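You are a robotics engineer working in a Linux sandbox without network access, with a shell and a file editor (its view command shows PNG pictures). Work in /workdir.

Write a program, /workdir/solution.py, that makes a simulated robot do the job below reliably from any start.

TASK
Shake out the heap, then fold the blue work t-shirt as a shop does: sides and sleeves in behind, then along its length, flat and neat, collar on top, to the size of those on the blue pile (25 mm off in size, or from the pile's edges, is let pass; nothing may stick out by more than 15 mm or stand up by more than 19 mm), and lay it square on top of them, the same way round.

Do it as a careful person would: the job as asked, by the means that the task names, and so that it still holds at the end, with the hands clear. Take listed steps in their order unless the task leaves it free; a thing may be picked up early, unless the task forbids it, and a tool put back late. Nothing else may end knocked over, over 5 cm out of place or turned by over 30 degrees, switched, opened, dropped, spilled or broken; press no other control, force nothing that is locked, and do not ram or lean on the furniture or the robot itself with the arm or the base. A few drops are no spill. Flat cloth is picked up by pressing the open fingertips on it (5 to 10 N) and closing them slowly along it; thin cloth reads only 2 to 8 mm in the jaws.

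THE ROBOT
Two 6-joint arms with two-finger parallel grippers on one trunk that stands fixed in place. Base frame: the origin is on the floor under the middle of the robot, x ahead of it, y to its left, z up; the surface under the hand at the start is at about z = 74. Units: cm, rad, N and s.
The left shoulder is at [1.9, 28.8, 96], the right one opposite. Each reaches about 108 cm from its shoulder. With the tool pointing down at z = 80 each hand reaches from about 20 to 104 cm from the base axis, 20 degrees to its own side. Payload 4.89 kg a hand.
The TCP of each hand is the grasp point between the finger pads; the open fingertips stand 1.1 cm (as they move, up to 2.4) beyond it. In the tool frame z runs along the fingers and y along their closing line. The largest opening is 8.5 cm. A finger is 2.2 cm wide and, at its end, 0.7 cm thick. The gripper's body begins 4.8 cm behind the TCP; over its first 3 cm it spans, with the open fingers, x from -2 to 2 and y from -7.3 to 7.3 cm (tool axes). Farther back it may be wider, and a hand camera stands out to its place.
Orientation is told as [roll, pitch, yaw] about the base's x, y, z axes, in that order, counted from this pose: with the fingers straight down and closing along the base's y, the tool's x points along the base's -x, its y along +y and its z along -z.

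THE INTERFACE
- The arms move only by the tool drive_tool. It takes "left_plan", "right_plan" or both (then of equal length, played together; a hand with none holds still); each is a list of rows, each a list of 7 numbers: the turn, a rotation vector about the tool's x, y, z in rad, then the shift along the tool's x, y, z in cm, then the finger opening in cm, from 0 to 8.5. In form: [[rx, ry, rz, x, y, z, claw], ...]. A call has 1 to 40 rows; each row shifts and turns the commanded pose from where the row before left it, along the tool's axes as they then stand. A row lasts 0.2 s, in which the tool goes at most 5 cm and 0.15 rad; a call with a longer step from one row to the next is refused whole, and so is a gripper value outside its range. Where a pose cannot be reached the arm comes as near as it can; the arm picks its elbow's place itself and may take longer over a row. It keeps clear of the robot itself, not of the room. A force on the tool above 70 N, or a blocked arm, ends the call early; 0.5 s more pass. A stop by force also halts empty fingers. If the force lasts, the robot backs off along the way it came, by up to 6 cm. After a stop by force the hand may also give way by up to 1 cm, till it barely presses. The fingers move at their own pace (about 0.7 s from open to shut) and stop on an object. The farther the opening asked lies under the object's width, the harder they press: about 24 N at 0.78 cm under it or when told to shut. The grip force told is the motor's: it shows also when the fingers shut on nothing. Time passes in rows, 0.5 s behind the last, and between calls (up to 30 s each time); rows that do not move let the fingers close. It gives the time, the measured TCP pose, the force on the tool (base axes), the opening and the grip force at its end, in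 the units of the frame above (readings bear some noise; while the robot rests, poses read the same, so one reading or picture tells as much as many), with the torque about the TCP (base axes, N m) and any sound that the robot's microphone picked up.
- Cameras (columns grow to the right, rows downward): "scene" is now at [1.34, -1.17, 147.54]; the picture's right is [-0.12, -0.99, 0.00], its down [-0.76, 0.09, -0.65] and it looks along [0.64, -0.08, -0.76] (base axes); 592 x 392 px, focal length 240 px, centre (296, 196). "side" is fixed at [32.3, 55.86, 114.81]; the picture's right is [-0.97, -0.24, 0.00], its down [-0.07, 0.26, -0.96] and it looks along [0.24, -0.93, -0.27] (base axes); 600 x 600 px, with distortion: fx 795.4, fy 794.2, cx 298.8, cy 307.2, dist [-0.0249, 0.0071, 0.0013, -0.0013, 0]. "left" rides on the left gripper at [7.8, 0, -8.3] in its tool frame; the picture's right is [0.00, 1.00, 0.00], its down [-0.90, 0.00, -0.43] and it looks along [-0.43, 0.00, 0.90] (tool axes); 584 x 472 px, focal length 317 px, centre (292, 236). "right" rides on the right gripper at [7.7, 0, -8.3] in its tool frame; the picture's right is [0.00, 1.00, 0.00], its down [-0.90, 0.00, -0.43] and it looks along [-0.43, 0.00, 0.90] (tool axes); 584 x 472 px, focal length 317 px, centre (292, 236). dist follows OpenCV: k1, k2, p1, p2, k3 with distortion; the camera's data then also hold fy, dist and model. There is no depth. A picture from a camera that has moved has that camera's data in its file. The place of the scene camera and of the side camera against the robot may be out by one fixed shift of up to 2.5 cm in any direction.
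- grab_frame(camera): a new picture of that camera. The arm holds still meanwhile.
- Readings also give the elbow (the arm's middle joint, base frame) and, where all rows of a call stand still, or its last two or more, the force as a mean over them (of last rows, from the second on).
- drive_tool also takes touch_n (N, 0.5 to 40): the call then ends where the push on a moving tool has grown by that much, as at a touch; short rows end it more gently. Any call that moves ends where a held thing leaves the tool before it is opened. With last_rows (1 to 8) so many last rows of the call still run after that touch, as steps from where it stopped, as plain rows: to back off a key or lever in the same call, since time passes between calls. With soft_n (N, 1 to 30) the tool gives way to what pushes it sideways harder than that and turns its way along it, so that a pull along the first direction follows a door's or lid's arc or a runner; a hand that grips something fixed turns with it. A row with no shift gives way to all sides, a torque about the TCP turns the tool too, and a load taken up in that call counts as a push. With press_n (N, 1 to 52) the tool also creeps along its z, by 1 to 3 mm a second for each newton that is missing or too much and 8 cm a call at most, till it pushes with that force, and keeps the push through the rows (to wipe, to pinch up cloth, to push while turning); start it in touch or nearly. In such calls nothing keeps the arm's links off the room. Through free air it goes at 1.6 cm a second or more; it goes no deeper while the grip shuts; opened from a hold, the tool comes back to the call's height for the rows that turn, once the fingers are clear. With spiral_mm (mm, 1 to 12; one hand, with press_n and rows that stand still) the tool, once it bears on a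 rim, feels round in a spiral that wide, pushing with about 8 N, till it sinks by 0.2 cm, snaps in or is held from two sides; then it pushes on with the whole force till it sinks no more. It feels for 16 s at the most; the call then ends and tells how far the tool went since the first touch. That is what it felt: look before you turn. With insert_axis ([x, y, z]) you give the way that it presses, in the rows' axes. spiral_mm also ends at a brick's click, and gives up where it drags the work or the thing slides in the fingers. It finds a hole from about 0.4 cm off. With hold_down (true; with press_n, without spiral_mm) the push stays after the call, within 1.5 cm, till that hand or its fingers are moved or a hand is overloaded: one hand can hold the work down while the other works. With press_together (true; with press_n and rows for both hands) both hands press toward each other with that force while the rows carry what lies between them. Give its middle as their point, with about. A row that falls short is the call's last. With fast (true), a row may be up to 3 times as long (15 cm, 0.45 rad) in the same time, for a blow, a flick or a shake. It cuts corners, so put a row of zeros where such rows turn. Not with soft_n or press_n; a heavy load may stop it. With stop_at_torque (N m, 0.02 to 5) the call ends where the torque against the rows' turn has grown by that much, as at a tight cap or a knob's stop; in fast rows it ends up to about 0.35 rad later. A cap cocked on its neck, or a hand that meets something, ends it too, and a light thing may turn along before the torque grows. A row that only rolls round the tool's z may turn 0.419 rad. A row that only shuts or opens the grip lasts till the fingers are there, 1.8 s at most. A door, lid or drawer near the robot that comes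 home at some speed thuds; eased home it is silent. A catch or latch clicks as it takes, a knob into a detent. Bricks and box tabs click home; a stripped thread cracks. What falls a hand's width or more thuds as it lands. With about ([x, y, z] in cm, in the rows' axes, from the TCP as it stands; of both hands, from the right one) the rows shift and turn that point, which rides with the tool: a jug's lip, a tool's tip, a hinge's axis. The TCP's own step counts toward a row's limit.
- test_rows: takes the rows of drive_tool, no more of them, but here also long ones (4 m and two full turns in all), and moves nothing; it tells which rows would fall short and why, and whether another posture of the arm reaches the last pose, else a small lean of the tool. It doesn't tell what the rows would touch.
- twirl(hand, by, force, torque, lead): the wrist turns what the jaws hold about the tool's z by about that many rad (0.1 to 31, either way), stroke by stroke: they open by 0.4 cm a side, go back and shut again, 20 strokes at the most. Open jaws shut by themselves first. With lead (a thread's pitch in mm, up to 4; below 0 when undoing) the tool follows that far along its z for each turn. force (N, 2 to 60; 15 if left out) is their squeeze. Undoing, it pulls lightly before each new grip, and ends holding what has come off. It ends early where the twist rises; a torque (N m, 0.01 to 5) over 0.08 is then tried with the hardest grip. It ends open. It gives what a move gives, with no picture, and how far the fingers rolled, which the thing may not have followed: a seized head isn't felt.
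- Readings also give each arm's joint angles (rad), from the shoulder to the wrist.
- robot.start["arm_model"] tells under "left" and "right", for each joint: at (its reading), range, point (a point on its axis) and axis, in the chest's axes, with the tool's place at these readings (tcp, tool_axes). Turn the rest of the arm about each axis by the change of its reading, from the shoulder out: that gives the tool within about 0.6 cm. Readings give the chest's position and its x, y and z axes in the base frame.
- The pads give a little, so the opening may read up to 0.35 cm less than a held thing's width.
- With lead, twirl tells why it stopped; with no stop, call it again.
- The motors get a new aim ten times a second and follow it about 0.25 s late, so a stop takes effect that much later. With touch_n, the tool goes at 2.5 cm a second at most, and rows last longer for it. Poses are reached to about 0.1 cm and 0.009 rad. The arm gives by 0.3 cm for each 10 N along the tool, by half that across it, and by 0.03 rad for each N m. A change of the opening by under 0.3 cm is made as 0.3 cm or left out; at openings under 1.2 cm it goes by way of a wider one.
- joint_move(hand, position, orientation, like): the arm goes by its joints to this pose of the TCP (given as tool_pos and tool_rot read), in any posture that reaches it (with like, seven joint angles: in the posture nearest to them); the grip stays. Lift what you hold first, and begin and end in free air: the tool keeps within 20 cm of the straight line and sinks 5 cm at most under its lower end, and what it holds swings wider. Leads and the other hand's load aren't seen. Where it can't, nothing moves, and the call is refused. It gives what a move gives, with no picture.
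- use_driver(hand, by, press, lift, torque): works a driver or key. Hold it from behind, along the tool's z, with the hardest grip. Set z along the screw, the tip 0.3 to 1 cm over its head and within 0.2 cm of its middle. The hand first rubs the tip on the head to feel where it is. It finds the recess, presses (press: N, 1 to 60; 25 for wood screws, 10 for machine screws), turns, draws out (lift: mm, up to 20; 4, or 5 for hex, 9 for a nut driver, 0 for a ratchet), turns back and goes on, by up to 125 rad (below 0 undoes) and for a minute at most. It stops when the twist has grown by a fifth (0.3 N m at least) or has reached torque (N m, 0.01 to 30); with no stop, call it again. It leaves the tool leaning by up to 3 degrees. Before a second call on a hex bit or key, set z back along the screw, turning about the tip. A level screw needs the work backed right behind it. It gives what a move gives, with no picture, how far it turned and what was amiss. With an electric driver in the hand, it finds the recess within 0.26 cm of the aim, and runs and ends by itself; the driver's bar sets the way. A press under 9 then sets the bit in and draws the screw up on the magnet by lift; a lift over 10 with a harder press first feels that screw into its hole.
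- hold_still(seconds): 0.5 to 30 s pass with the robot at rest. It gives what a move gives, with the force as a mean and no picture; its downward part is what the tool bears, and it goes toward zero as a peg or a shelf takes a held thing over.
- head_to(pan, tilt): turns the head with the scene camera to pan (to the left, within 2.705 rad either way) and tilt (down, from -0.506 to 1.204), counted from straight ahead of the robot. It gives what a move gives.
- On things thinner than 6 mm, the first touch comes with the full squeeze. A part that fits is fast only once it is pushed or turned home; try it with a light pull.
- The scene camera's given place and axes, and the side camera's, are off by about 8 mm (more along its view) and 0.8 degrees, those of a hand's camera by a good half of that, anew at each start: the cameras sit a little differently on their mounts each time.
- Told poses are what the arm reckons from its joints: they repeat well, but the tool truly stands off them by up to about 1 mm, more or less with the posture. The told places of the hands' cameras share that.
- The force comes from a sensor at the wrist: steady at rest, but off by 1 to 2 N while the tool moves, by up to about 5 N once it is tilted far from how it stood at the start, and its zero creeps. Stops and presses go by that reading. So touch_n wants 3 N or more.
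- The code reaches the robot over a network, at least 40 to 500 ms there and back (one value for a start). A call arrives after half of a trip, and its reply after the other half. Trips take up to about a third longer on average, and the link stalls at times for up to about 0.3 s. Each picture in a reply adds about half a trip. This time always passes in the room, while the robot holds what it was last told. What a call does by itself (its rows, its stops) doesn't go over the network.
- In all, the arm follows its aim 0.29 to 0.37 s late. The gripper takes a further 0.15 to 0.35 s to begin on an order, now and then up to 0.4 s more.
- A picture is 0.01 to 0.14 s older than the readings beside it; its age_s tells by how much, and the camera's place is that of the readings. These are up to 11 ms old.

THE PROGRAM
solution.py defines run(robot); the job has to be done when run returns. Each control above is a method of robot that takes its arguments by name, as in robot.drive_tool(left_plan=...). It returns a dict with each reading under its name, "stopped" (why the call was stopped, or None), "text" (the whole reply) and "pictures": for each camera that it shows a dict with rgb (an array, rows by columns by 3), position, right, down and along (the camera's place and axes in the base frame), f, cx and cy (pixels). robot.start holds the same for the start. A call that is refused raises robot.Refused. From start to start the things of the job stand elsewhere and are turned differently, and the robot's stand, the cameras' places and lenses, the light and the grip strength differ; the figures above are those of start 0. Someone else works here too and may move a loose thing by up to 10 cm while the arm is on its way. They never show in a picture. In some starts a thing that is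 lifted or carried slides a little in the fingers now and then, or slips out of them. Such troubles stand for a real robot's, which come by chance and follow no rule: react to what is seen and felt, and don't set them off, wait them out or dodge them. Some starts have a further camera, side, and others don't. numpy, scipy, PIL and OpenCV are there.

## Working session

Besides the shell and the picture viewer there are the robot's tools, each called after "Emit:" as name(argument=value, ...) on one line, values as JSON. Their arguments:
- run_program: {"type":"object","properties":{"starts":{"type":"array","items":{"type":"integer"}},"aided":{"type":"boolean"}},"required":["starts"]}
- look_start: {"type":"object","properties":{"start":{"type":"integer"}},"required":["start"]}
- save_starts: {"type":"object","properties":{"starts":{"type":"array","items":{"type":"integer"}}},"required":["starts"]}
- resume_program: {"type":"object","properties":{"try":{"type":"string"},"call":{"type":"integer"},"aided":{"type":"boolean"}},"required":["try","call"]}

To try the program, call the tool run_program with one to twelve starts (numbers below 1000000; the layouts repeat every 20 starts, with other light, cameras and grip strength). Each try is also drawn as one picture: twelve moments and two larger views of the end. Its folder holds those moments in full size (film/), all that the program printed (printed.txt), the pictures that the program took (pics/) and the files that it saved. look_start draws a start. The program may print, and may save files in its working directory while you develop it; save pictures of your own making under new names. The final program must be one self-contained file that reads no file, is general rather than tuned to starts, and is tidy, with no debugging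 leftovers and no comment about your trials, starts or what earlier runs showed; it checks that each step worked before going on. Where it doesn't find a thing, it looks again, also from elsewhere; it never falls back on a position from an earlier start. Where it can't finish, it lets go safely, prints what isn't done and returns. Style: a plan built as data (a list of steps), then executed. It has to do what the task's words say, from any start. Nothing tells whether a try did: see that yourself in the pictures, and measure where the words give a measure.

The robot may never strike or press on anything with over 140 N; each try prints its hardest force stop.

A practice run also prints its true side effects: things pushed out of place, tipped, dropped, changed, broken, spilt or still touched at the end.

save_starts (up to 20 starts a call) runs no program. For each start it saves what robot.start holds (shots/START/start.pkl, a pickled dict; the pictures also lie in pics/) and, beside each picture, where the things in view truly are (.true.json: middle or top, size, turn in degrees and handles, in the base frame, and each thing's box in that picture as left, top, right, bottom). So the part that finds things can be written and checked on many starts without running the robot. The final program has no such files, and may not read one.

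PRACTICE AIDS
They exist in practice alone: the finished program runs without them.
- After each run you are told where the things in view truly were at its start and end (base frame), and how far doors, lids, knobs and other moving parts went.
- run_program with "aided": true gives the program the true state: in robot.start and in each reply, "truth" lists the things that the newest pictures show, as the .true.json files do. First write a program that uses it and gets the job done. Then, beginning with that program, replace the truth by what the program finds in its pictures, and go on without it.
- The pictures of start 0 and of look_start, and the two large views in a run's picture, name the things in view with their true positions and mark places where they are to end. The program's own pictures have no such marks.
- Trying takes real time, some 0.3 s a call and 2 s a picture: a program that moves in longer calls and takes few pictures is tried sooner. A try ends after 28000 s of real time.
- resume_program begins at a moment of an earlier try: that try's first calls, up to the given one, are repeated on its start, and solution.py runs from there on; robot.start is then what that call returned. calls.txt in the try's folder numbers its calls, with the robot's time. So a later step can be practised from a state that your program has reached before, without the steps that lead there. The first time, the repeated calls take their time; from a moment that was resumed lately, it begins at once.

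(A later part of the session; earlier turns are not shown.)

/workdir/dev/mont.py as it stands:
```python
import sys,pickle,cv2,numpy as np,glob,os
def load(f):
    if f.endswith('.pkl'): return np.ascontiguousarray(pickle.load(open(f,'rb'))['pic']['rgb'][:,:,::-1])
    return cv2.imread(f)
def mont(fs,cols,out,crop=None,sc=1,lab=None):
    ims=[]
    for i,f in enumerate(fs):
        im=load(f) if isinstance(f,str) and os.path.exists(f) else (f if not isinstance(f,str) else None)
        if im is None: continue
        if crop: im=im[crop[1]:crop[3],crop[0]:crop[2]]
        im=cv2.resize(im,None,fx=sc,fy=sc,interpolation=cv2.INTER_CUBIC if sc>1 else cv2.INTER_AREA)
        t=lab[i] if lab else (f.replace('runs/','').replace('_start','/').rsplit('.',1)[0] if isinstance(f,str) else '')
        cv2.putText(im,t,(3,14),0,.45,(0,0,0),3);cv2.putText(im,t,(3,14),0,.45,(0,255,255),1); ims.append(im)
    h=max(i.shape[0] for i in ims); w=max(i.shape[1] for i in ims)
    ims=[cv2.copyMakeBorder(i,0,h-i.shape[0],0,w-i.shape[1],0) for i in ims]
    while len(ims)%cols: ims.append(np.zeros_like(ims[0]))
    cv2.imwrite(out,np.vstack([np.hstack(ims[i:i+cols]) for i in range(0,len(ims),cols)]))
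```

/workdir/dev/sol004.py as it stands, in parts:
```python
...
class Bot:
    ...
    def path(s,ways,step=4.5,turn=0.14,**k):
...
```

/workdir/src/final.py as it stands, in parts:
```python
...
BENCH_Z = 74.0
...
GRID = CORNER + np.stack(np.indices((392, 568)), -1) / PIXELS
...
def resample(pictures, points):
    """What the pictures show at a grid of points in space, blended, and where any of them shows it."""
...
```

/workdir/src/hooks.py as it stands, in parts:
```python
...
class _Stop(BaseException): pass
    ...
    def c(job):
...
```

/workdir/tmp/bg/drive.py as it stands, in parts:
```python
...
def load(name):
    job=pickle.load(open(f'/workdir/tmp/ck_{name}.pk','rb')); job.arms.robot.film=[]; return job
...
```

```bash
cd /workdir && for k in 12 13 14 15 16 18 19 0 2 9; do echo "== $k"; grep -E "VARIANT|SETBACK|CHECK|collar|edges|  pile|print at|FINAL" runs/021_start$k/log.txt | cut -c1-260; grep "pic left" runs/021_start$k/log.txt | tail -3 | cut -c1-200; done
```

```text
== 12
VARIANT {'flat': 0}
  collar (F(76.0,42.7,178.0deg,35.6x26.7),0.52) ((13.7,13.6),(13.4,13.4),(13.1,13.2),(12.8,13.0),(12.8,13.0))
  pile F(76.0,42.7,178.0deg,35.6x26.7) 77.0
  collar (F(76.0,42.6,178.0deg,35.3x27.0),0.48) ((13.8,13.7),(13.5,13.5),(13.3,13.3),(13.0,12.8),(13.2,12.9))
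  pile F(76.0,42.6,178.0deg,35.3x27.0) 77.82
  edges F(33.8,-8.2,3.0deg,66.8x0.0) ((22.1,22.0),(27.9,27.4),(28.6,26.7),(25.2,24.4),(23.5,22.9),(23.3,23.0),(23.4,23.0),(23.2,23.1),(23.1,22.9))
  edges F(33.8,-8.2,3.0deg,66.8x0.0) ((12.9,21.7),(12.9,26.9),(13.0,26.5),(13.1,24.4),(13.4,22.6),(13.3,22.6),(13.3,22.4),(13.4,22.1),(13.4,21.7))
  collar (F(34.3,-8.6,3.0deg,67.4x26.3),0.4) ((12.8,13.0),(13.0,13.1),(13.2,13.2),(13.1,13.2),(13.3,13.0),(13.2,13.1),(12.9,13.2),(12.8,13.0),(12.5,12.8),(12.6,12.7),(12.1,12.0))
  collar (F(89.3,-5.9,180.5deg,28.5x26.7),1.2) ((13.3,13.3),(13.2,13.3),(13.1,13.1),(13.3,13.2))
CHECK FAILED fold_length collar and print do not lie on top
  collar (F(75.9,42.4,177.5deg,35.3x27.1),0.47) ((13.7,13.8),(13.6,13.6),(13.2,13.3),(13.0,12.8),(13.2,12.8))
  pile F(75.9,42.4,177.5deg,35.3x27.1) 77.82
  collar (F(59.4,-6.2,0.5deg,30.9x27.1),0.69) ((13.3,13.6),(13.3,13.5),(13.5,13.5),(13.4,13.6))
#97 pic left [76.9,[[102.0,1.3,75.7],[101.4,-24.8,75.6],[46.7,-30.1,75.2],[45.4,-5.1,75.1]],[35.6,-7.4,74.2],0.71]
#109 pic left [80.1,[[102.5,0.2,75.7],[100.0,-8.7,75.6],[45.8,-11.7,76.4],[45.6,-5.4,75.1]],[35.8,-7.9,74.2],0.52]
#117 pic left [78.7,[[88.5,0.3,75.5],[86.2,-8.4,75.3],[86.8,-10.4,75.8],[76.6,-1.4,76.2]],[97.0,-5.4,74.2],0.29]
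== 13
VARIANT {'flat': 2.6}
  collar (F(75.1,46.6,188.0deg,36.2x27.9),0.42) ((14.2,14.2),(14.1,14.2),(13.8,13.8),(13.6,13.5),(13.7,13.5))
  pile F(75.1,46.6,188.0deg,36.2x27.9) 77.0
  collar (F(75.7,47.2,188.5deg,35.7x27.4),0.45) ((14.0,13.9),(13.9,13.8),(13.6,13.5),(13.3,13.1),(13.3,13.3))
  pile F(75.7,47.2,188.5deg,35.7x27.4) 77.77
  edges F(34.4,-3.5,-1.2deg,68.0x0.0) ((22.1,21.9),(28.5,27.8),(29.3,27.9),(25.8,24.5),(23.9,23.1),(24.1,23.2),(24.2,23.3),(23.9,23.4),(23.3,23.7))
  edges F(34.4,-3.5,-1.2deg,68.0x0.0) ((13.9,21.4),(14.0,27.3),(14.1,27.9),(14.3,24.5),(14.2,22.6),(14.3,22.5),(14.2,22.5),(13.9,22.1),(13.3,22.0))
  collar (F(35.0,-3.7,-1.2deg,68.3x28.2),0.19) ((13.0,13.7),(13.4,13.9),(13.5,14.0),(13.9,14.1),(14.0,14.2),(14.1,14.4),(14.3,14.3),(14.1,14.4),(13.8,14.0),(13.6,13.7),(12.7,13.3))
  collar (F(98.3,-3.9,178.3deg,35.4x29.1),0.45) ((13.5,12.3),(13.9,13.1),(14.1,13.9),(14.8,14.5),(14.9,14.8))
  print at [14.7,0.2]
  collar (F(75.8,47.2,188.5deg,35.8x27.4),0.49) ((14.0,13.9),(13.9,13.8),(13.5,13.6),(13.1,13.3),(13.2,13.4))
  pile F(75.8,47.2,188.5deg,35.8x27.4) 77.77
FINAL F(75.8,47.2,188.5deg,35.8x27.4)
#121 pic left [78.0,[[102.2,-1.4,75.7],[102.8,-10.2,76.2],[46.6,-7.7,75.7],[47.4,-0.8,75.3]],[37.1,-4.0,74.2],0.54]
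#129 pic left [78.0,[[90.7,0.9,74.9],[91.5,-8.7,74.8],[80.1,-9.7,76.0],[79.7,1.0,75.3]],[97.6,-5.2,74.6],0.3]
#147 pic left [82.6,[[67.6,52.3,79.1],[70.4,42.4,78.7],[59.2,38.8,79.7],[56.6,48.9,79.0]],[75.2,46.8,78.1],0.29]
== 14
VARIANT {'flat': 0}
  collar (F(75.4,44.1,186.5deg,36.0x27.6),0.43) ((14.2,13.9),(13.8,13.9),(13.6,13.7),(13.0,13.5),(13.0,13.7))
  pile F(75.4,44.1,186.5deg,36.0x27.6) 77.0
  collar (F(75.2,43.3,185.5deg,35.6x27.3),0.46) ((14.0,13.8),(13.8,13.7),(13.4,13.4),(13.4,13.1),(13.3,13.1))
  pile F(75.2,43.3,185.5deg,35.6x27.3) 77.86
  edges F(35.0,-10.5,7.4deg,68.1x0.0) ((21.1,23.5),(27.2,28.5),(29.9,27.5),(26.9,25.6),(22.9,24.5),(22.8,24.5),(22.7,24.2),(22.7,23.6),(22.7,23.2))
  edges F(35.0,-10.5,7.4deg,68.1x0.0) ((13.7,23.0),(14.2,28.3),(14.7,27.2),(14.7,25.3),(14.7,24.2),(14.8,24.0),(14.9,23.7),(14.9,23.0),(14.2,22.4))
  collar (F(35.2,-10.7,7.4deg,68.3x29.3),0.29) ((13.5,14.1),(14.2,14.2),(14.7,14.5),(14.8,14.5),(14.7,15.0),(14.8,15.0),(14.7,14.8),(14.6,14.6),(14.4,14.3),(14.0,14.0),(13.2,13.5))
  collar (F(98.3,-2.7,186.4deg,36.0x29.9),0.32) ((14.1,13.6),(14.5,14.4),(14.8,14.9),(15.0,14.9),(14.9,15.0))
CHECK FAILED fold_length collar and print do not lie on top
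  collar (F(75.2,43.4,185.5deg,35.6x27.3),0.46) ((14.1,13.8),(13.8,13.7),(13.5,13.4),(13.2,13.1),(13.3,13.1))
  pile F(75.2,43.4,185.5deg,35.6x27.3) 77.86
  collar (F(60.8,-7.2,7.4deg,36.8x30.4),0.72) ((15.4,15.2),(15.3,15.2),(15.2,15.2),(14.7,15.0),(14.2,14.8))
#109 pic left [79.1,[[100.4,5.1,75.9],[104.6,-22.4,75.4],[50.8,-31.3,76.0],[49.8,-9.5,77.1]],[36.8,-9.6,74.2],0.75]
#121 pic left [78.8,[[100.9,3.9,75.8],[102.1,-7.9,76.1],[48.9,-10.9,75.6],[49.7,-9.4,76.8]],[36.8,-10.2,74.2],0.57]
#129 pic left [78.2,[[88.2,3.3,75.5],[89.5,-5.9,74.6],[86.4,-7.1,76.3],[78.4,-3.1,74.5]],[97.2,-3.0,74.2],0.31]
== 15
VARIANT {'flat': 2.6}
  collar (F(75.4,43.1,187.0deg,36.1x27.6),0.44) ((14.2,14.0),(14.0,14.0),(13.7,13.6),(13.5,13.4),(13.4,13.6))
  pile F(75.4,43.1,187.0deg,36.1x27.6) 77.0
  collar (F(75.8,43.9,187.0deg,35.5x27.3),0.47) ((14.0,13.9),(13.8,13.8),(13.5,13.5),(13.1,13.2),(13.2,13.3))
  pile F(75.8,43.9,187.0deg,35.5x27.3) 77.77
  edges F(35.2,-11.9,7.2deg,67.2x0.0) ((22.2,21.5),(29.4,27.5),(30.8,26.0),(27.7,22.7),(24.5,22.4),(24.4,22.8),(24.2,23.0),(23.8,23.3),(22.9,24.0))
  edges F(35.2,-11.9,7.2deg,67.2x0.0) ((14.8,21.2),(15.0,27.5),(14.9,25.9),(14.8,22.5),(14.8,21.9),(14.7,22.0),(14.2,21.9),(13.5,21.7),(12.5,22.3))
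  collar (F(35.3,-11.0,6.2deg,67.7x28.7),0.5) ((13.6,14.2),(14.1,14.3),(14.2,14.4),(14.2,14.2),(14.3,14.4),(14.5,14.5),(14.4,14.5),(14.0,14.4),(13.8,14.0),(12.8,13.5),(12.0,13.1))
  collar (F(99.0,-4.4,184.7deg,36.1x29.6),0.42) ((14.0,14.0),(14.6,14.5),(14.7,14.6),(14.7,14.7),(15.0,14.9))
  print at [15.9,0.1]
  collar (F(75.8,43.8,186.5deg,35.5x27.2),0.47) ((13.9,13.9),(13.8,13.7),(13.4,13.4),(13.2,13.1),(13.3,13.1))
  pile F(75.8,43.8,186.5deg,35.5x27.2) 77.77
CHECK FAILED lay_on_pile the shirt juts out from the pile
FINAL F(75.8,43.8,186.5deg,35.5x27.2)
#109 pic left [77.9,[[101.0,3.2,76.5],[102.3,-11.1,76.6],[46.3,-16.3,75.4],[48.8,-10.8,76.8]],[37.0,-11.4,74.4],0.55]
#117 pic left [78.2,[[89.4,2.9,75.6],[90.6,-9.9,75.4],[81.1,-13.3,75.4],[79.1,-4.4,75.6]],[98.0,-4.4,74.2],0.3]
#135 pic left [81.8,[[66.0,50.8,79.2],[67.9,38.5,79.3],[59.1,33.8,79.0],[56.7,42.7,79.1]],[75.0,44.6,78.1],0.31]
== 16
VARIANT {'flat': 0}
  collar (F(77.5,47.0,192.5deg,36.2x27.9),0.42) ((14.4,14.0),(14.1,14.1),(13.7,14.0),(13.2,13.6),(13.3,13.7))
  pile F(77.5,47.0,192.5deg,36.2x27.9) 77.0
  collar (F(77.7,47.8,191.5deg,35.7x27.4),0.47) ((14.0,14.0),(13.8,13.9),(13.5,13.6),(13.3,13.2),(13.4,13.1))
  pile F(77.7,47.8,191.5deg,35.7x27.4) 77.85
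  edges F(36.6,-15.1,10.4deg,65.7x0.0) ((22.3,22.5),(27.9,27.1),(27.7,26.6),(24.9,24.7),(23.0,23.2),(23.0,23.3),(23.0,23.3),(23.1,23.2),(23.0,21.7))
  edges F(36.6,-15.1,10.4deg,65.7x0.0) ((15.3,20.4),(15.7,26.5),(15.7,26.2),(15.7,24.1),(15.8,22.3),(15.6,22.1),(15.4,21.9),(14.9,21.5),(14.1,19.9))
  collar (F(36.5,-14.8,9.9deg,66.6x31.0),0.54) ((14.9,15.6),(15.6,15.8),(15.6,15.6),(15.6,15.3),(15.6,15.5),(15.6,15.0),(15.4,15.4),(15.1,15.3),(14.6,15.1),(14.0,14.3))
CHECK FAILED fold_right the sides have not folded in evenly
  collar (F(77.7,48.0,192.5deg,35.6x27.4),0.45) ((13.9,14.0),(13.8,13.9),(13.4,13.7),(13.1,13.3),(13.2,13.4))
  pile F(77.7,48.0,192.5deg,35.6x27.4) 77.85
  edges F(36.6,-15.1,10.4deg,65.7x0.0) ((15.3,15.4),(15.7,15.6),(15.7,15.5),(15.5,15.5),(15.6,15.2),(15.2,15.6),(14.7,15.5),(14.1,14.8),(13.0,13.6))
#85 pic left [77.6,[[99.5,18.1,75.2],[104.8,-24.9,76.9],[52.8,-35.0,76.9],[45.5,9.5,75.6]],[37.6,-14.2,74.2],0.87]
#97 pic left [78.7,[[100.9,1.3,75.2],[105.1,-23.2,76.8],[53.4,-34.7,76.9],[50.0,-12.4,75.4]],[37.8,-14.1,74.2],0.71]
#109 pic left [78.6,[[100.9,-0.2,75.2],[101.9,-12.8,77.0],[49.8,-14.8,76.4],[50.1,-12.4,75.4]],[37.9,-14.2,74.2],0.57]
== 18
VARIANT {'flat': 0}
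  collar (F(76.8,45.5,187.0deg,36.1x27.7),0.46) ((14.1,14.1),(13.9,14.0),(13.7,13.7),(13.4,13.2),(13.6,13.2))
  pile F(76.8,45.5,187.0deg,36.1x27.7) 77.0
  collar (F(76.9,46.0,188.0deg,35.8x27.5),0.44) ((14.1,13.9),(13.9,13.9),(13.6,13.6),(13.2,13.3),(13.2,13.4))
  pile F(76.9,46.0,188.0deg,35.8x27.5) 77.74
SETBACK shake_out stopped in row 11 (right hand): the held thing left the tool; the commanded pose is now the measured one
  collar (F(76.9,46.0,188.0deg,35.7x27.6),0.46) ((14.1,13.8),(13.9,13.8),(13.7,13.5),(13.3,13.3),(13.3,13.3))
  pile F(76.9,46.0,188.0deg,35.7x27.6) 77.74
  edges F(34.9,-7.4,5.1deg,67.9x0.0) ((21.8,21.9),(28.2,28.0),(28.2,28.2),(25.0,25.9),(22.7,23.7),(22.5,23.7),(22.4,23.7),(22.5,23.1),(22.4,22.4))
  edges F(34.9,-7.4,5.1deg,67.9x0.0) ((14.9,21.6),(14.9,27.8),(14.9,28.0),(14.6,25.7),(14.7,23.2),(15.0,23.2),(15.2,23.0),(14.8,22.6),(14.2,21.9))
  collar (F(35.3,-7.9,5.6deg,67.8x30.3),0.53) ((15.1,14.1),(15.3,14.8),(15.2,14.8),(14.9,15.0),(15.0,15.1),(15.1,15.1),(15.2,15.3),(15.3,15.4),(15.1,15.4),(14.3,14.8),(13.5,13.9))
CHECK FAILED fold_right the sides have not folded in evenly
  collar (F(76.9,45.9,187.5deg,35.7x27.5),0.45) ((14.0,13.9),(13.9,13.9),(13.7,13.6),(13.4,13.2),(13.4,13.2))
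  pile F(76.9,45.9,187.5deg,35.7x27.5) 77.74
  edges F(34.9,-7.4,5.1deg,67.9x0.0) ((14.6,14.8),(14.8,15.3),(14.9,15.2),(14.7,15.3),(14.9,15.4),(15.0,15.4),(15.1,15.6),(14.6,15.0),(14.0,14.1))
#101 pic left [77.0,[[98.7,18.8,75.9],[105.9,-22.2,74.3],[51.4,-29.9,75.0],[45.7,20.6,75.7]],[36.5,-8.2,74.2],0.9]
#113 pic left [78.4,[[99.1,5.1,75.7],[106.0,-21.9,74.2],[51.5,-29.8,75.0],[48.1,-6.1,76.8]],[36.8,-8.0,74.2],0.74]
#125 pic left [78.4,[[99.1,4.9,75.7],[103.3,-8.8,75.8],[50.7,-8.1,74.7],[48.1,-6.2,76.8]],[37.0,-8.2,74.2],0.58]
== 19
VARIANT {'flat': 2.6}
  collar (F(78.0,38.4,160.5deg,36.3x28.1),0.43) ((14.4,14.3),(14.2,14.2),(14.0,13.8),(13.7,13.4),(13.7,13.3))
  pile F(78.0,38.4,160.5deg,36.3x28.1) 77.0
  collar (F(77.7,39.0,161.5deg,35.9x27.6),0.44) ((14.1,14.0),(13.9,13.9),(13.6,13.6),(13.2,13.3),(13.3,13.4))
  pile F(77.7,39.0,161.5deg,35.9x27.6) 77.87
  edges F(33.5,-5.7,3.7deg,68.1x0.0) ((21.7,22.1),(27.2,29.7),(27.8,28.8),(26.3,26.5),(22.5,24.6),(22.5,24.4),(22.7,24.1),(22.9,23.6),(22.9,22.5))
  edges F(33.5,-5.7,3.7deg,68.1x0.0) ((14.5,21.1),(15.0,28.9),(15.0,28.6),(15.2,26.3),(15.3,23.9),(15.5,23.6),(15.2,23.2),(14.9,22.6),(14.3,21.7))
  collar (F(33.8,-6.0,3.7deg,68.1x31.0),0.33) ((14.7,15.2),(15.3,15.3),(15.3,15.3),(15.5,15.2),(15.6,15.2),(15.7,15.4),(15.8,15.7),(15.6,15.6),(15.5,15.5),(15.1,15.4),(14.5,14.5))
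CHECK FAILED fold_right the sides have not folded in evenly
  collar (F(77.7,38.9,161.5deg,35.8x27.5),0.46) ((14.1,14.0),(13.8,13.9),(13.5,13.7),(13.1,13.3),(13.2,13.4))
  pile F(77.7,38.9,161.5deg,35.8x27.5) 77.87
  edges F(33.5,-5.7,3.7deg,68.1x0.0) ((14.5,15.6),(14.9,15.6),(15.0,15.7),(15.2,15.6),(15.3,15.6),(15.4,16.1),(15.2,15.9),(14.9,15.9),(14.0,15.2))
#85 pic left [76.8,[[99.9,21.7,76.2],[102.1,-22.2,76.2],[48.0,-30.1,75.3],[45.9,18.7,75.7]],[35.3,-5.5,74.2],0.91]
#97 pic left [77.4,[[100.3,3.8,76.8],[102.7,-21.3,76.2],[48.5,-29.9,75.3],[46.5,-2.1,74.7]],[35.6,-5.3,74.2],0.74]
#109 pic left [77.5,[[100.3,3.7,76.9],[100.1,-9.6,75.0],[47.7,-7.3,75.0],[46.6,-2.2,74.7]],[35.8,-5.7,74.2],0.59]
== 0
VARIANT {'flat': 0}
  collar (F(73.1,42.9,177.0deg,36.4x27.8),0.45) ((14.2,14.1),(14.0,14.0),(13.8,14.0),(13.4,13.7),(13.5,13.6))
  pile F(73.1,42.9,177.0deg,36.4x27.8) 77.0
  collar (F(73.8,42.8,177.5deg,35.9x27.4),0.47) ((14.1,14.0),(13.8,13.7),(13.5,13.7),(13.1,13.2),(13.1,13.4))
  pile F(73.8,42.8,177.5deg,35.9x27.4) 77.67
SETBACK take_hem the shirt has slipped from a hand
  collar (F(73.8,42.7,177.0deg,35.8x27.4),0.48) ((14.0,14.0),(13.8,13.7),(13.6,13.7),(13.2,13.1),(13.3,13.3))
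  pile F(73.8,42.7,177.0deg,35.8x27.4) 77.67
  edges F(33.6,-6.9,1.6deg,68.7x0.0) ((22.0,21.6),(28.3,28.2),(29.9,27.3),(25.9,23.8),(24.0,23.1),(24.0,23.3),(24.0,23.3),(24.0,23.7),(23.6,23.6))
  edges F(33.6,-6.9,1.6deg,68.7x0.0) ((14.2,21.3),(14.4,28.2),(14.6,27.1),(14.4,23.8),(14.7,22.8),(15.0,23.0),(15.0,23.0),(14.8,23.2),(14.4,22.9))
  collar (F(34.2,-6.7,1.6deg,68.6x27.6),0.25) ((13.1,13.4),(13.4,13.4),(13.5,13.3),(13.6,13.5),(13.9,13.6),(14.0,14.0),(13.8,14.0),(13.9,13.9),(13.7,13.8),(13.5,14.0),(12.9,13.6))
  collar (F(98.3,-3.5,180.6deg,36.5x28.2),0.36) ((14.1,12.6),(14.1,13.9),(14.3,14.2),(14.0,14.1),(13.9,13.9))
  print at [14.9,0.9]
  collar (F(73.8,42.8,177.0deg,35.8x27.5),0.47) ((14.1,13.9),(13.9,13.7),(13.7,13.6),(13.3,13.0),(13.4,13.2))
  pile F(73.8,42.8,177.0deg,35.8x27.5) 77.67
FINAL F(73.8,42.8,177.0deg,35.8x27.5)
#151 pic left [78.7,[[101.8,0.5,75.4],[100.5,-11.6,76.6],[46.4,-13.6,76.4],[46.7,-4.7,76.1]],[36.2,-7.1,74.3],0.54]
#159 pic left [78.4,[[89.2,3.1,75.1],[89.0,-6.9,75.6],[78.3,-10.3,75.0],[79.0,-1.1,75.5]],[97.4,-4.1,74.2],0.29]
#177 pic left [81.9,[[65.5,48.6,79.2],[64.0,39.7,79.5],[53.2,36.2,78.8],[54.4,45.5,79.2]],[72.5,41.7,78.1],0.29]
== 2
VARIANT {'flat': 2.6}
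  collar (F(77.0,39.5,179.0deg,36.3x27.9),0.43) ((14.2,14.1),(14.0,14.0),(13.8,13.9),(13.5,13.5),(13.3,13.7))
  pile F(77.0,39.5,179.0deg,36.3x27.9) 77.0
  collar (F(77.5,40.1,179.0deg,35.8x27.6),0.44) ((14.2,14.0),(13.9,13.9),(13.7,13.6),(13.3,13.2),(13.2,13.4))
  pile F(77.5,40.1,179.0deg,35.8x27.6) 77.86
  edges F(34.9,-10.9,8.8deg,67.8x0.0) ((21.0,23.0),(27.3,28.6),(29.6,27.3),(28.2,25.2),(23.2,23.7),(23.1,23.8),(23.2,23.8),(23.2,23.2),(22.7,22.6))
  edges F(34.9,-10.9,8.8deg,67.8x0.0) ((14.3,22.3),(14.2,28.2),(14.3,27.0),(14.2,24.9),(14.6,23.0),(14.5,22.9),(14.4,22.7),(14.3,22.3),(13.9,21.6))
  collar (F(35.5,-11.1,8.3deg,67.4x29.9),0.31) ((14.6,14.3),(14.5,14.6),(14.7,14.8),(14.7,15.0),(15.1,14.9),(15.2,14.9),(15.1,15.1),(15.0,15.1),(14.8,14.9),(14.2,14.5),(13.2,13.4))
  collar (F(100.2,-1.8,189.3deg,36.1x31.1),0.32) ((14.4,14.2),(14.8,15.0),(15.2,15.2),(15.4,15.5),(15.9,15.9))
CHECK FAILED fold_length the folded shirt is not the size of the pile
  print at [16.0,0.2]
  collar (F(77.5,40.1,179.0deg,35.8x27.5),0.46) ((14.2,14.0),(13.9,13.9),(13.7,13.5),(13.3,13.2),(13.2,13.3))
  pile F(77.5,40.1,179.0deg,35.8x27.5) 77.86
CHECK FAILED lay_on_pile the shirt juts out from the pile
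FINAL F(77.5,40.1,179.0deg,35.8x27.5)
#109 pic left [77.9,[[101.0,3.9,75.7],[102.0,-7.6,76.3],[46.4,-12.7,74.9],[47.9,-7.1,75.9]],[37.1,-10.6,74.2],0.56]
#117 pic left [78.2,[[90.8,2.8,75.1],[92.8,-8.9,74.7],[90.2,-7.5,75.7],[78.7,-0.9,75.4]],[99.1,-2.3,74.2],0.31]
#135 pic left [82.2,[[69.8,46.9,78.8],[69.6,34.2,78.6],[66.9,36.4,79.5],[57.4,44.1,78.7]],[76.3,41.1,78.1],0.32]
== 9
VARIANT {'flat': 2.6}
  collar (F(77.2,45.6,191.0deg,36.6x28.2),0.4) ((14.5,14.2),(14.3,14.1),(14.0,13.9),(13.8,13.6),(13.8,13.5))
  pile F(77.2,45.6,191.0deg,36.6x28.2) 77.0
  collar (F(77.5,45.5,191.5deg,36.0x27.6),0.45) ((14.1,14.0),(13.8,14.0),(13.5,13.7),(13.2,13.4),(13.2,13.4))
  pile F(77.5,45.5,191.5deg,36.0x27.6) 77.83
SETBACK shake_out stopped in row 7 (left hand): the held thing left the tool; the commanded pose is now the measured one
  collar (F(77.3,45.5,191.0deg,35.8x27.5),0.45) ((14.1,14.0),(13.9,13.9),(13.6,13.6),(13.3,13.3),(13.4,13.3))
  pile F(77.3,45.5,191.0deg,35.8x27.5) 77.83
  edges F(37.4,-12.7,6.2deg,67.2x0.0) ((21.5,20.8),(25.8,25.4),(25.6,24.1),(25.1,22.4),(23.8,22.9),(24.1,23.2),(24.0,23.2),(23.7,23.2),(22.4,23.4))
CHECK FAILED fold_left the side has not folded in evenly
  edges F(37.4,-12.7,6.2deg,67.2x0.0) ((18.7,20.8),(18.4,25.4),(18.1,24.1),(18.0,22.3),(18.2,22.9),(17.8,23.0),(16.5,23.0),(15.0,23.0),(13.2,23.4))
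  collar (F(37.4,-10.0,3.2deg,66.8x32.3),0.77) ((16.1,15.9),(15.8,16.2),(15.9,16.1),(15.9,16.4),(16.6,15.7),(16.5,16.3),(16.4,16.1),(15.6,15.7),(14.5,15.0),(13.7,14.3))
CHECK FAILED fold_right the sides have not folded in evenly
  collar (F(77.3,45.6,191.5deg,35.8x27.5),0.45) ((14.0,14.0),(13.9,13.9),(13.5,13.7),(13.1,13.4),(13.2,13.5))
  pile F(77.3,45.6,191.5deg,35.8x27.5) 77.83
  edges F(37.4,-12.7,6.2deg,67.2x0.0) ((18.4,13.0),(18.1,13.9),(17.6,14.4),(17.4,15.1),(17.4,15.3),(17.0,15.6),(15.7,15.3),(14.0,14.8),(12.0,14.2))
#109 pic left [77.5,[[97.5,13.1,77.3],[107.1,-26.9,74.3],[50.3,-27.9,74.8],[45.0,11.7,74.8]],[38.7,-14.9,74.2],0.86]
#121 pic left [77.8,[[97.0,-0.8,76.6],[107.1,-26.9,74.3],[50.3,-27.9,74.8],[47.9,-8.2,75.1]],[39.0,-14.4,74.2],0.74]
#133 pic left [78.2,[[97.1,-1.9,76.6],[103.8,-13.8,75.4],[48.9,-23.6,76.3],[47.9,-8.6,75.0]],[38.7,-14.3,74.2],0.58]
```

```bash
cd /workdir && ls shots | tr '\n' ' '; cat > tmp/c1.py <<'E'
import sys,glob,pickle; sys.path.insert(0,'/workdir/src')
from final import *
np.set_printoptions(legacy='1.25',precision=2,suppress=True,linewidth=200)
seen=set()
for f in sorted(glob.glob('/workdir/runs/0[12]*/v*_fold_*.pkl'))[::-1]+sorted(glob.glob('/workdir/runs/0[12]*/v*_shake_out.pkl'))[::-1]:
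    k=f.split('start')[1].split('/')[0]
    if k in seen: continue
    seen.add(k)
    d=pickle.load(open(f,'rb')); v=d['view'][:,:,::-1].astype('f'); m=d['mask']
    if m is None: continue
    inner=ndimage.binary_erosion(m,iterations=6); ring=ndimage.binary_dilation(m,iterations=16)&~ndimage.binary_dilation(m,iterations=6)&(v.sum(2)>0)&(GRID[...,0]>36)&(GRID[...,0]<105)
    r=(v[...,2]-v[...,0])/(v[...,2]+v[...,0]+12)
    print(k,'cloth',np.median(v[inner],0),np.percentile(r[inner],[2,10,50,90]),'bench',np.median(v[ring],0),np.percentile(r[ring],[2,50,98]))
E
python tmp/c1.py
```

```text
0 1 10 11 12 13 14 15 16 17 18 19 2 3 4 5 6 7 8 9 9 cloth [ 60.  83. 114.] [0.25 0.27 0.29 0.31] bench [150. 153. 140.] [-0.05 -0.03 -0.02]
2 cloth [ 50.  72. 103.] [-0.01  0.26  0.32  0.33] bench [127. 132. 125.] [-0.01 -0.    0.  ]
19 cloth [ 59.  80. 116.] [0.26 0.29 0.31 0.32] bench [148. 147. 142.] [-0.03 -0.02 -0.01]
18 cloth [52. 68. 92.] [0.21 0.24 0.26 0.28] bench [130. 125. 112.] [-0.08 -0.07 -0.06]
16 cloth [ 58.  76. 103.] [0.22 0.25 0.27 0.28] bench [144. 140. 127.] [-0.07 -0.06 -0.05]
15 cloth [ 63.  80. 105.] [-0.06  0.17  0.23  0.25] bench [154. 146. 128.] [-0.1  -0.09 -0.08]
14 cloth [54. 71. 91.] [0.17 0.21 0.24 0.26] bench [131. 127. 108.] [-0.13 -0.09  0.12]
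13 cloth [ 72.  95. 126.] [-0.05  0.21  0.26  0.27] bench [179.5 176.  159. ] [-0.07 -0.06 -0.05]
12 cloth [52. 65. 82.] [0.18 0.19 0.21 0.22] bench [125. 113.  94.] [-0.17 -0.13  0.19]
0 cloth [ 62.  84. 116.] [-0.03  0.23  0.28  0.3 ] bench [153. 151. 140.] [-0.05 -0.04 -0.03]
4 cloth [ 55.  72. 105.] [-0.01  0.24  0.29  0.31] bench [140. 135. 130.] [-0.04 -0.03 -0.02]
7 cloth [53. 71. 97.] [0.22 0.25 0.27 0.29] bench [131. 130. 117.] [-0.07 -0.05 -0.04]
3 cloth [ 62.  82. 110.] [0.22 0.25 0.26 0.28] bench [146. 142. 128.] [-0.08 -0.06 -0.05]
11 cloth [ 65.  86. 118.] [0.24 0.26 0.28 0.28] bench [161. 157. 145.] [-0.06 -0.05 -0.04]
1 cloth [ 55.  77. 105.] [0.24 0.27 0.29 0.3 ] bench [135. 137. 123.] [-0.05 -0.04 -0.03]
6 cloth [ 55.  76. 105.] [0.08 0.28 0.29 0.3 ] bench [130. 131. 120.] [-0.05 -0.04  0.29]
17 cloth [49. 64. 86.] [0.2  0.22 0.25 0.27] bench [128. 122. 109.] [-0.08 -0.07  0.17]
8 cloth [ 53.  73. 104.] [0.28 0.3  0.31 0.32] bench [132. 133. 126.] [-0.03 -0.02  0.33]
5 cloth [51. 70. 96.] [0.2  0.24 0.28 0.3 ] bench [131. 132. 120.] [-0.05 -0.04 -0.03]
10 cloth [57. 74. 99.] [0.18 0.21 0.25 0.26] bench [140. 135. 120.] [-0.09 -0.07 -0.04]
```

```bash
cd /workdir && cp src/c_job.py tmp/c_job_021b.py && cp src/b_see.py tmp/b_see_021.py && cp src/a_head.py tmp/a_head_021.py && cat > tmp/c2.py <<'E'
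import sys,glob,pickle; sys.path.insert(0,'/workdir/src')
from final import *
np.set_printoptions(legacy='1.25',precision=2,suppress=True,linewidth=220)
def white(p):
    spots=np.dstack([GRID,np.full(GRID.shape[:2],BENCH_Z)])[80:360:4,48:520:4]
    v,ok=resample([p],spots); c=v[ok]
    if len(c)<20: return np.zeros(3),0
    b=c[c[:,1]>0.85*np.percentile(c[:,1],90)]
    return np.median(b,0),len(b)/len(c)
for r in ('021_start12','021_start14','021_start2'):
    print(r)
    for f in sorted(glob.glob(f'/workdir/runs/{r}/p*.pkl')):
        p=pickle.load(open(f,'rb'))['pic']; w,q=white(p)
        print(f[-8:-4],p['rgb'].shape[1],np.round(p['position']),w,np.round(w/w[1],3),round(q,2))
E
python tmp/c2.py | head -120
```

```text
021_start12
p003 584 [ 53.  40. 126.] [157. 142. 118.] [1.11 1.   0.83] 0.39
p005 584 [ 53.  40. 126.] [137. 125. 103.] [1.1  1.   0.82] 0.72
p010 584 [ 58.  43. 124.] [126. 115.  94.] [1.1  1.   0.82] 0.59
p012 584 [ 58.  43. 124.] [147. 134. 111.] [1.1  1.   0.83] 0.37
p014 584 [ 58.  13. 124.] [152. 138. 116.] [1.1  1.   0.84] 0.37
p016 584 [ 58.  37. 102.] [147. 134. 110.] [1.1  1.   0.82] 0.4
p018 584 [ 58.  37. 102.] [145. 132. 110.] [1.1  1.   0.83] 0.33
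p020 584 [ 46.  23. 122.] [148. 136. 114.] [1.09 1.   0.84] 0.41
p022 584 [ 64.  37. 122.] [141. 128. 106.] [1.1  1.   0.83] 0.45
p024 584 [ 58.  39. 122.] [141. 128. 107.] [1.1  1.   0.84] 0.36
p026 584 [ 58.  43. 126.] [152. 138. 115.] [1.1  1.   0.83] 0.36
p028 584 [ 58.  43. 126.] [139. 126. 104.] [1.1  1.   0.82] 0.62
p030 584 [ 52.  -8. 125.] [158. 145. 120.] [1.09 1.   0.83] 0.5
p032 584 [ 53.  -9. 126.] [130. 119.  98.] [1.09 1.   0.82] 0.85
p035 584 [ 68.  -3. 104.] [156.5 158.  136. ] [0.99 1.   0.86] 0.29
p039 592 [  2.   0. 148.] [135. 131. 111.] [1.03 1.   0.85] 0.72
p041 592 [  2.   0. 148.] [138. 134. 114.] [1.03 1.   0.85] 0.57
p043 584 [ 46.   2. 104.] [151. 138. 116.] [1.09 1.   0.84] 0.44
p047 592 [  2.   0. 148.] [136. 133. 113.] [1.02 1.   0.85] 0.67
p049 592 [  2.   0. 148.] [138. 134. 114.] [1.03 1.   0.85] 0.65
p051 584 [ 44. -19. 104.] [125.  125.5 108. ] [1.   1.   0.86] 0.49
p057 592 [  2.   0. 148.] [137. 133. 113.] [1.03 1.   0.85] 0.52
p061 584 [ 52.  -8. 125.] [152. 139. 116.] [1.09 1.   0.83] 0.39
p063 584 [ 53.  -9. 126.] [127. 115.  95.] [1.1  1.   0.83] 0.6
p069 592 [  2.   0. 148.] [133. 130. 111.] [1.02 1.   0.85] 0.35
p073 584 [ 52.  -8. 125.] [142. 129. 107.] [1.1  1.   0.83] 0.36
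p075 584 [ 53.  -9. 126.] [148. 135. 111.] [1.1  1.   0.82] 0.47
p081 592 [  2.   0. 148.] [130. 126. 107.] [1.03 1.   0.85] 0.31
p085 584 [ 52.  -8. 125.] [148. 135. 111.] [1.1  1.   0.82] 0.32
p087 584 [ 53.  -9. 126.] [152. 139. 114.] [1.09 1.   0.82] 0.5
p097 584 [ 52.  -8. 125.] [143. 130. 108.] [1.1  1.   0.83] 0.37
p099 584 [ 53.  -9. 126.] [138. 126. 104.] [1.1  1.   0.82] 0.58
p109 584 [ 52.  -8. 125.] [147. 134. 111.] [1.1  1.   0.83] 0.47
p111 584 [ 53.  -9. 126.] [144. 131. 108.] [1.1  1.   0.82] 0.66
p117 584 [ 52.  -8. 125.] [151.  138.  115.5] [1.09 1.   0.84] 0.43
p119 584 [ 53.  -9. 126.] [129. 117.  96.] [1.1  1.   0.82] 0.7
p123 584 [ 58.  43. 126.] [151. 137. 114.] [1.1  1.   0.83] 0.33
p125 584 [ 59.  43. 126.] [138. 126. 103.] [1.1  1.   0.82] 0.47
p127 584 [ 52.  -8. 125.] [143. 130. 109.] [1.1  1.   0.84] 0.42
p129 584 [ 53.  -9. 126.] [137. 124. 102.] [1.11 1.   0.82] 0.7
021_start14
p003 584 [ 53.  40. 126.] [149. 144. 123.] [1.03 1.   0.85] 0.35
p005 584 [ 53.  40. 126.] [130. 126. 106.] [1.03 1.   0.84] 0.64
p010 584 [ 58.  42. 124.] [126.  122.  102.5] [1.03 1.   0.84] 0.5
p012 584 [ 58.  42. 124.] [145. 141. 120.] [1.03 1.   0.85] 0.33
p014 584 [ 58.  12. 124.] [147. 143. 123.] [1.03 1.   0.86] 0.26
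p016 584 [ 58.  36. 102.] [131. 127. 107.] [1.03 1.   0.84] 0.48
p018 584 [ 58.  36. 102.] [151.  146.5 124. ] [1.03 1.   0.85] 0.36
p020 584 [ 46.  22. 122.] [138. 134. 114.] [1.03 1.   0.85] 0.5
p022 584 [ 64.  36. 122.] [141. 136. 116.] [1.04 1.   0.85] 0.49
p024 584 [ 58.  38. 122.] [134. 130. 110.] [1.03 1.   0.85] 0.46
p026 584 [ 58.  42. 126.] [141. 137. 116.] [1.03 1.   0.85] 0.35
p028 584 [ 58.  42. 126.] [130. 126. 106.] [1.03 1.   0.84] 0.55
p030 584 [ 52.  -8. 125.] [145. 141. 120.] [1.03 1.   0.85] 0.35
p032 584 [ 53.  -9. 126.] [131. 127. 107.] [1.03 1.   0.84] 0.83
p035 584 [ 69. -18. 104.] [136. 134. 117.] [1.01 1.   0.87] 0.45
p039 592 [  2.   0. 148.] [129. 127. 110.] [1.02 1.   0.87] 0.64
p041 592 [  2.  -0. 148.] [132. 131. 113.] [1.01 1.   0.86] 0.52
p043 584 [ 53.  12. 104.] [140. 136. 116.] [1.03 1.   0.85] 0.42
p047 592 [  2.   0. 148.] [128. 126. 109.] [1.02 1.   0.87] 0.6
p049 592 [  2.   0. 148.] [131. 129. 111.] [1.02 1.   0.86] 0.61
p051 584 [ 52. -24. 104.] [151. 148. 128.] [1.02 1.   0.87] 0.5
p057 592 [  2.   0. 148.] [133. 132. 114.] [1.01 1.   0.86] 0.42
p061 584 [ 52.  -8. 125.] [154. 149. 127.] [1.03 1.   0.85] 0.29
p063 584 [ 53.  -9. 126.] [123. 119. 100.] [1.03 1.   0.84] 0.49
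p069 592 [  2.   0. 148.] [131. 129. 112.] [1.02 1.   0.87] 0.34
p073 584 [ 52.  -8. 125.] [153. 148. 127.] [1.03 1.   0.86] 0.3
p075 584 [ 53.  -9. 126.] [134. 129. 109.] [1.04 1.   0.85] 0.43
p081 592 [  2.   0. 148.] [126.  124.  107.5] [1.02 1.   0.87] 0.32
p085 584 [ 52.  -8. 125.] [159. 154. 131.] [1.03 1.   0.85] 0.37
p087 584 [ 53.  -9. 126.] [123. 119. 100.] [1.03 1.   0.84] 0.68
p093 592 [  2.   0. 148.] [126. 124. 108.] [1.02 1.   0.87] 0.31
p097 584 [ 52.  -8. 125.] [135. 130. 110.] [1.04 1.   0.85] 0.31
p099 584 [ 53.  -9. 126.] [138. 134. 113.] [1.03 1.   0.84] 0.46
p109 584 [ 52.  -8. 125.] [144. 139. 118.] [1.04 1.   0.85] 0.32
p111 584 [ 53.  -9. 126.] [138. 133. 112.] [1.04 1.   0.84] 0.52
p121 584 [ 52.  -8. 126.] [148. 143. 122.] [1.03 1.   0.85] 0.37
p123 584 [ 53.  -9. 126.] [126. 121. 102.] [1.04 1.   0.84] 0.59
p129 584 [ 52.  -8. 125.] [158. 153. 131.] [1.03 1.   0.86] 0.36
p131 584 [ 53.  -9. 126.] [137. 132. 112.] [1.04 1.   0.85] 0.63
p135 584 [ 58.  42. 126.] [136. 132. 112.] [1.03 1.   0.85] 0.32
p137 584 [ 58.  42. 126.] [144. 140. 118.] [1.03 1.   0.84] 0.36
p139 584 [ 52.  -8. 126.] [157. 152. 131.] [1.03 1.   0.86] 0.37
p141 584 [ 53.  -9. 126.] [139. 134. 113.] [1.04 1.   0.84] 0.62
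021_start2
p003 584 [ 53.  40. 126.] [149. 156. 148.] [0.95 1.   0.95] 0.42
p005 584 [ 53.  40. 126.] [130. 136. 128.] [0.96 1.   0.94] 0.7
p010 584 [ 59.  40. 124.] [119. 125. 118.] [0.95 1.   0.94] 0.57
p012 584 [ 59.  40. 124.] [145. 152. 144.] [0.95 1.   0.95] 0.39
p014 584 [ 59.  10. 124.] [140. 146. 139.] [0.96 1.   0.95] 0.36
p016 584 [ 59.  34. 102.] [133. 139. 131.] [0.96 1.   0.94] 0.46
p018 584 [ 59.  34. 102.] [158. 165. 157.] [0.96 1.   0.95] 0.36
p020 584 [ 47.  20. 122.] [143. 149. 141.] [0.96 1.   0.95] 0.46
p022 584 [ 65.  34. 122.] [152. 158. 150.] [0.96 1.   0.95] 0.48
p024 584 [ 59.  36. 122.] [137. 143. 136.] [0.96 1.   0.95] 0.42
p026 584 [ 59.  40. 126.] [145. 152. 144.] [0.95 1.   0.95] 0.37
p028 584 [ 59.  40. 126.] [139. 145. 137.] [0.96 1.   0.94] 0.57
p030 584 [ 52.  -8. 125.] [147. 153. 145.] [0.96 1.   0.95] 0.49
p032 584 [ 53.  -9. 126.] [147. 154. 145.] [0.95 1.   0.94] 0.86
p035 584 [ 52. -18. 104.] [151. 155. 145.] [0.97 1.   0.94] 0.4
p039 592 [  2.   0. 148.] [128. 131. 120.] [0.98 1.   0.92] 0.69
p041 592 [  2.   0. 148.] [134. 137. 127.] [0.98 1.   0.93] 0.56
p043 584 [ 49.  14. 104.] [153. 160. 152.] [0.96 1.   0.95] 0.43
p047 592 [  2.   0. 148.] [131. 134. 123.] [0.98 1.   0.92] 0.67
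p049 592 [  2.   0. 148.] [134. 137. 126.] [0.98 1.   0.92] 0.64
p051 584 [ 50. -27. 104.] [147. 152. 141.] [0.97 1.   0.93] 0.54
p057 592 [  2.   0. 148.] [133. 137. 126.] [0.97 1.   0.92] 0.54
p061 584 [ 52.  -8. 126.] [142. 149. 141.] [0.95 1.   0.95] 0.36
p063 584 [ 53.  -9. 126.] [142. 148. 139.] [0.96 1.   0.94] 0.53
p069 592 [  2.   0. 148.] [128. 131. 121.] [0.98 1.   0.92] 0.4
p073 584 [ 52.  -8. 125.] [146.  152.  143.5] [0.96 1.   0.94] 0.35
p075 584 [ 53.  -9. 126.] [145. 151. 142.] [0.96 1.   0.94] 0.45
p081 592 [  2.   0. 148.] [126. 129. 118.] [0.98 1.   0.92] 0.36
p085 584 [ 52.  -8. 125.] [144. 150. 142.] [0.96 1.   0.95] 0.31
p087 584 [ 53.  -9. 126.] [140.  145.5 137. ] [0.96 1.   0.94] 0.48
p097 584 [ 52.  -8. 126.] [149. 155. 147.] [0.96 1.   0.95] 0.37
p099 584 [ 53.  -9. 126.] [133. 139. 131.] [0.96 1.   0.94] 0.55
p109 584 [ 52.  -8. 125.] [142. 148. 140.] [0.96 1.   0.95] 0.43
p111 584 [ 53.  -9. 126.] [144. 150. 141.] [0.96 1.   0.94] 0.62
```

```bash
cd /workdir && python - <<'E'
import sys; sys.path.insert(0,'dev')
from v import *
mont(['runs/021_start14/p129.pkl','runs/021_start14/p131.pkl','runs/021_start14/p135.pkl','runs/021_start12/p117.pkl','runs/021_start12/p119.pkl','runs/021_start14/p099.pkl'],3,'tmp/a.png')
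E
```

```text
(no output)
```

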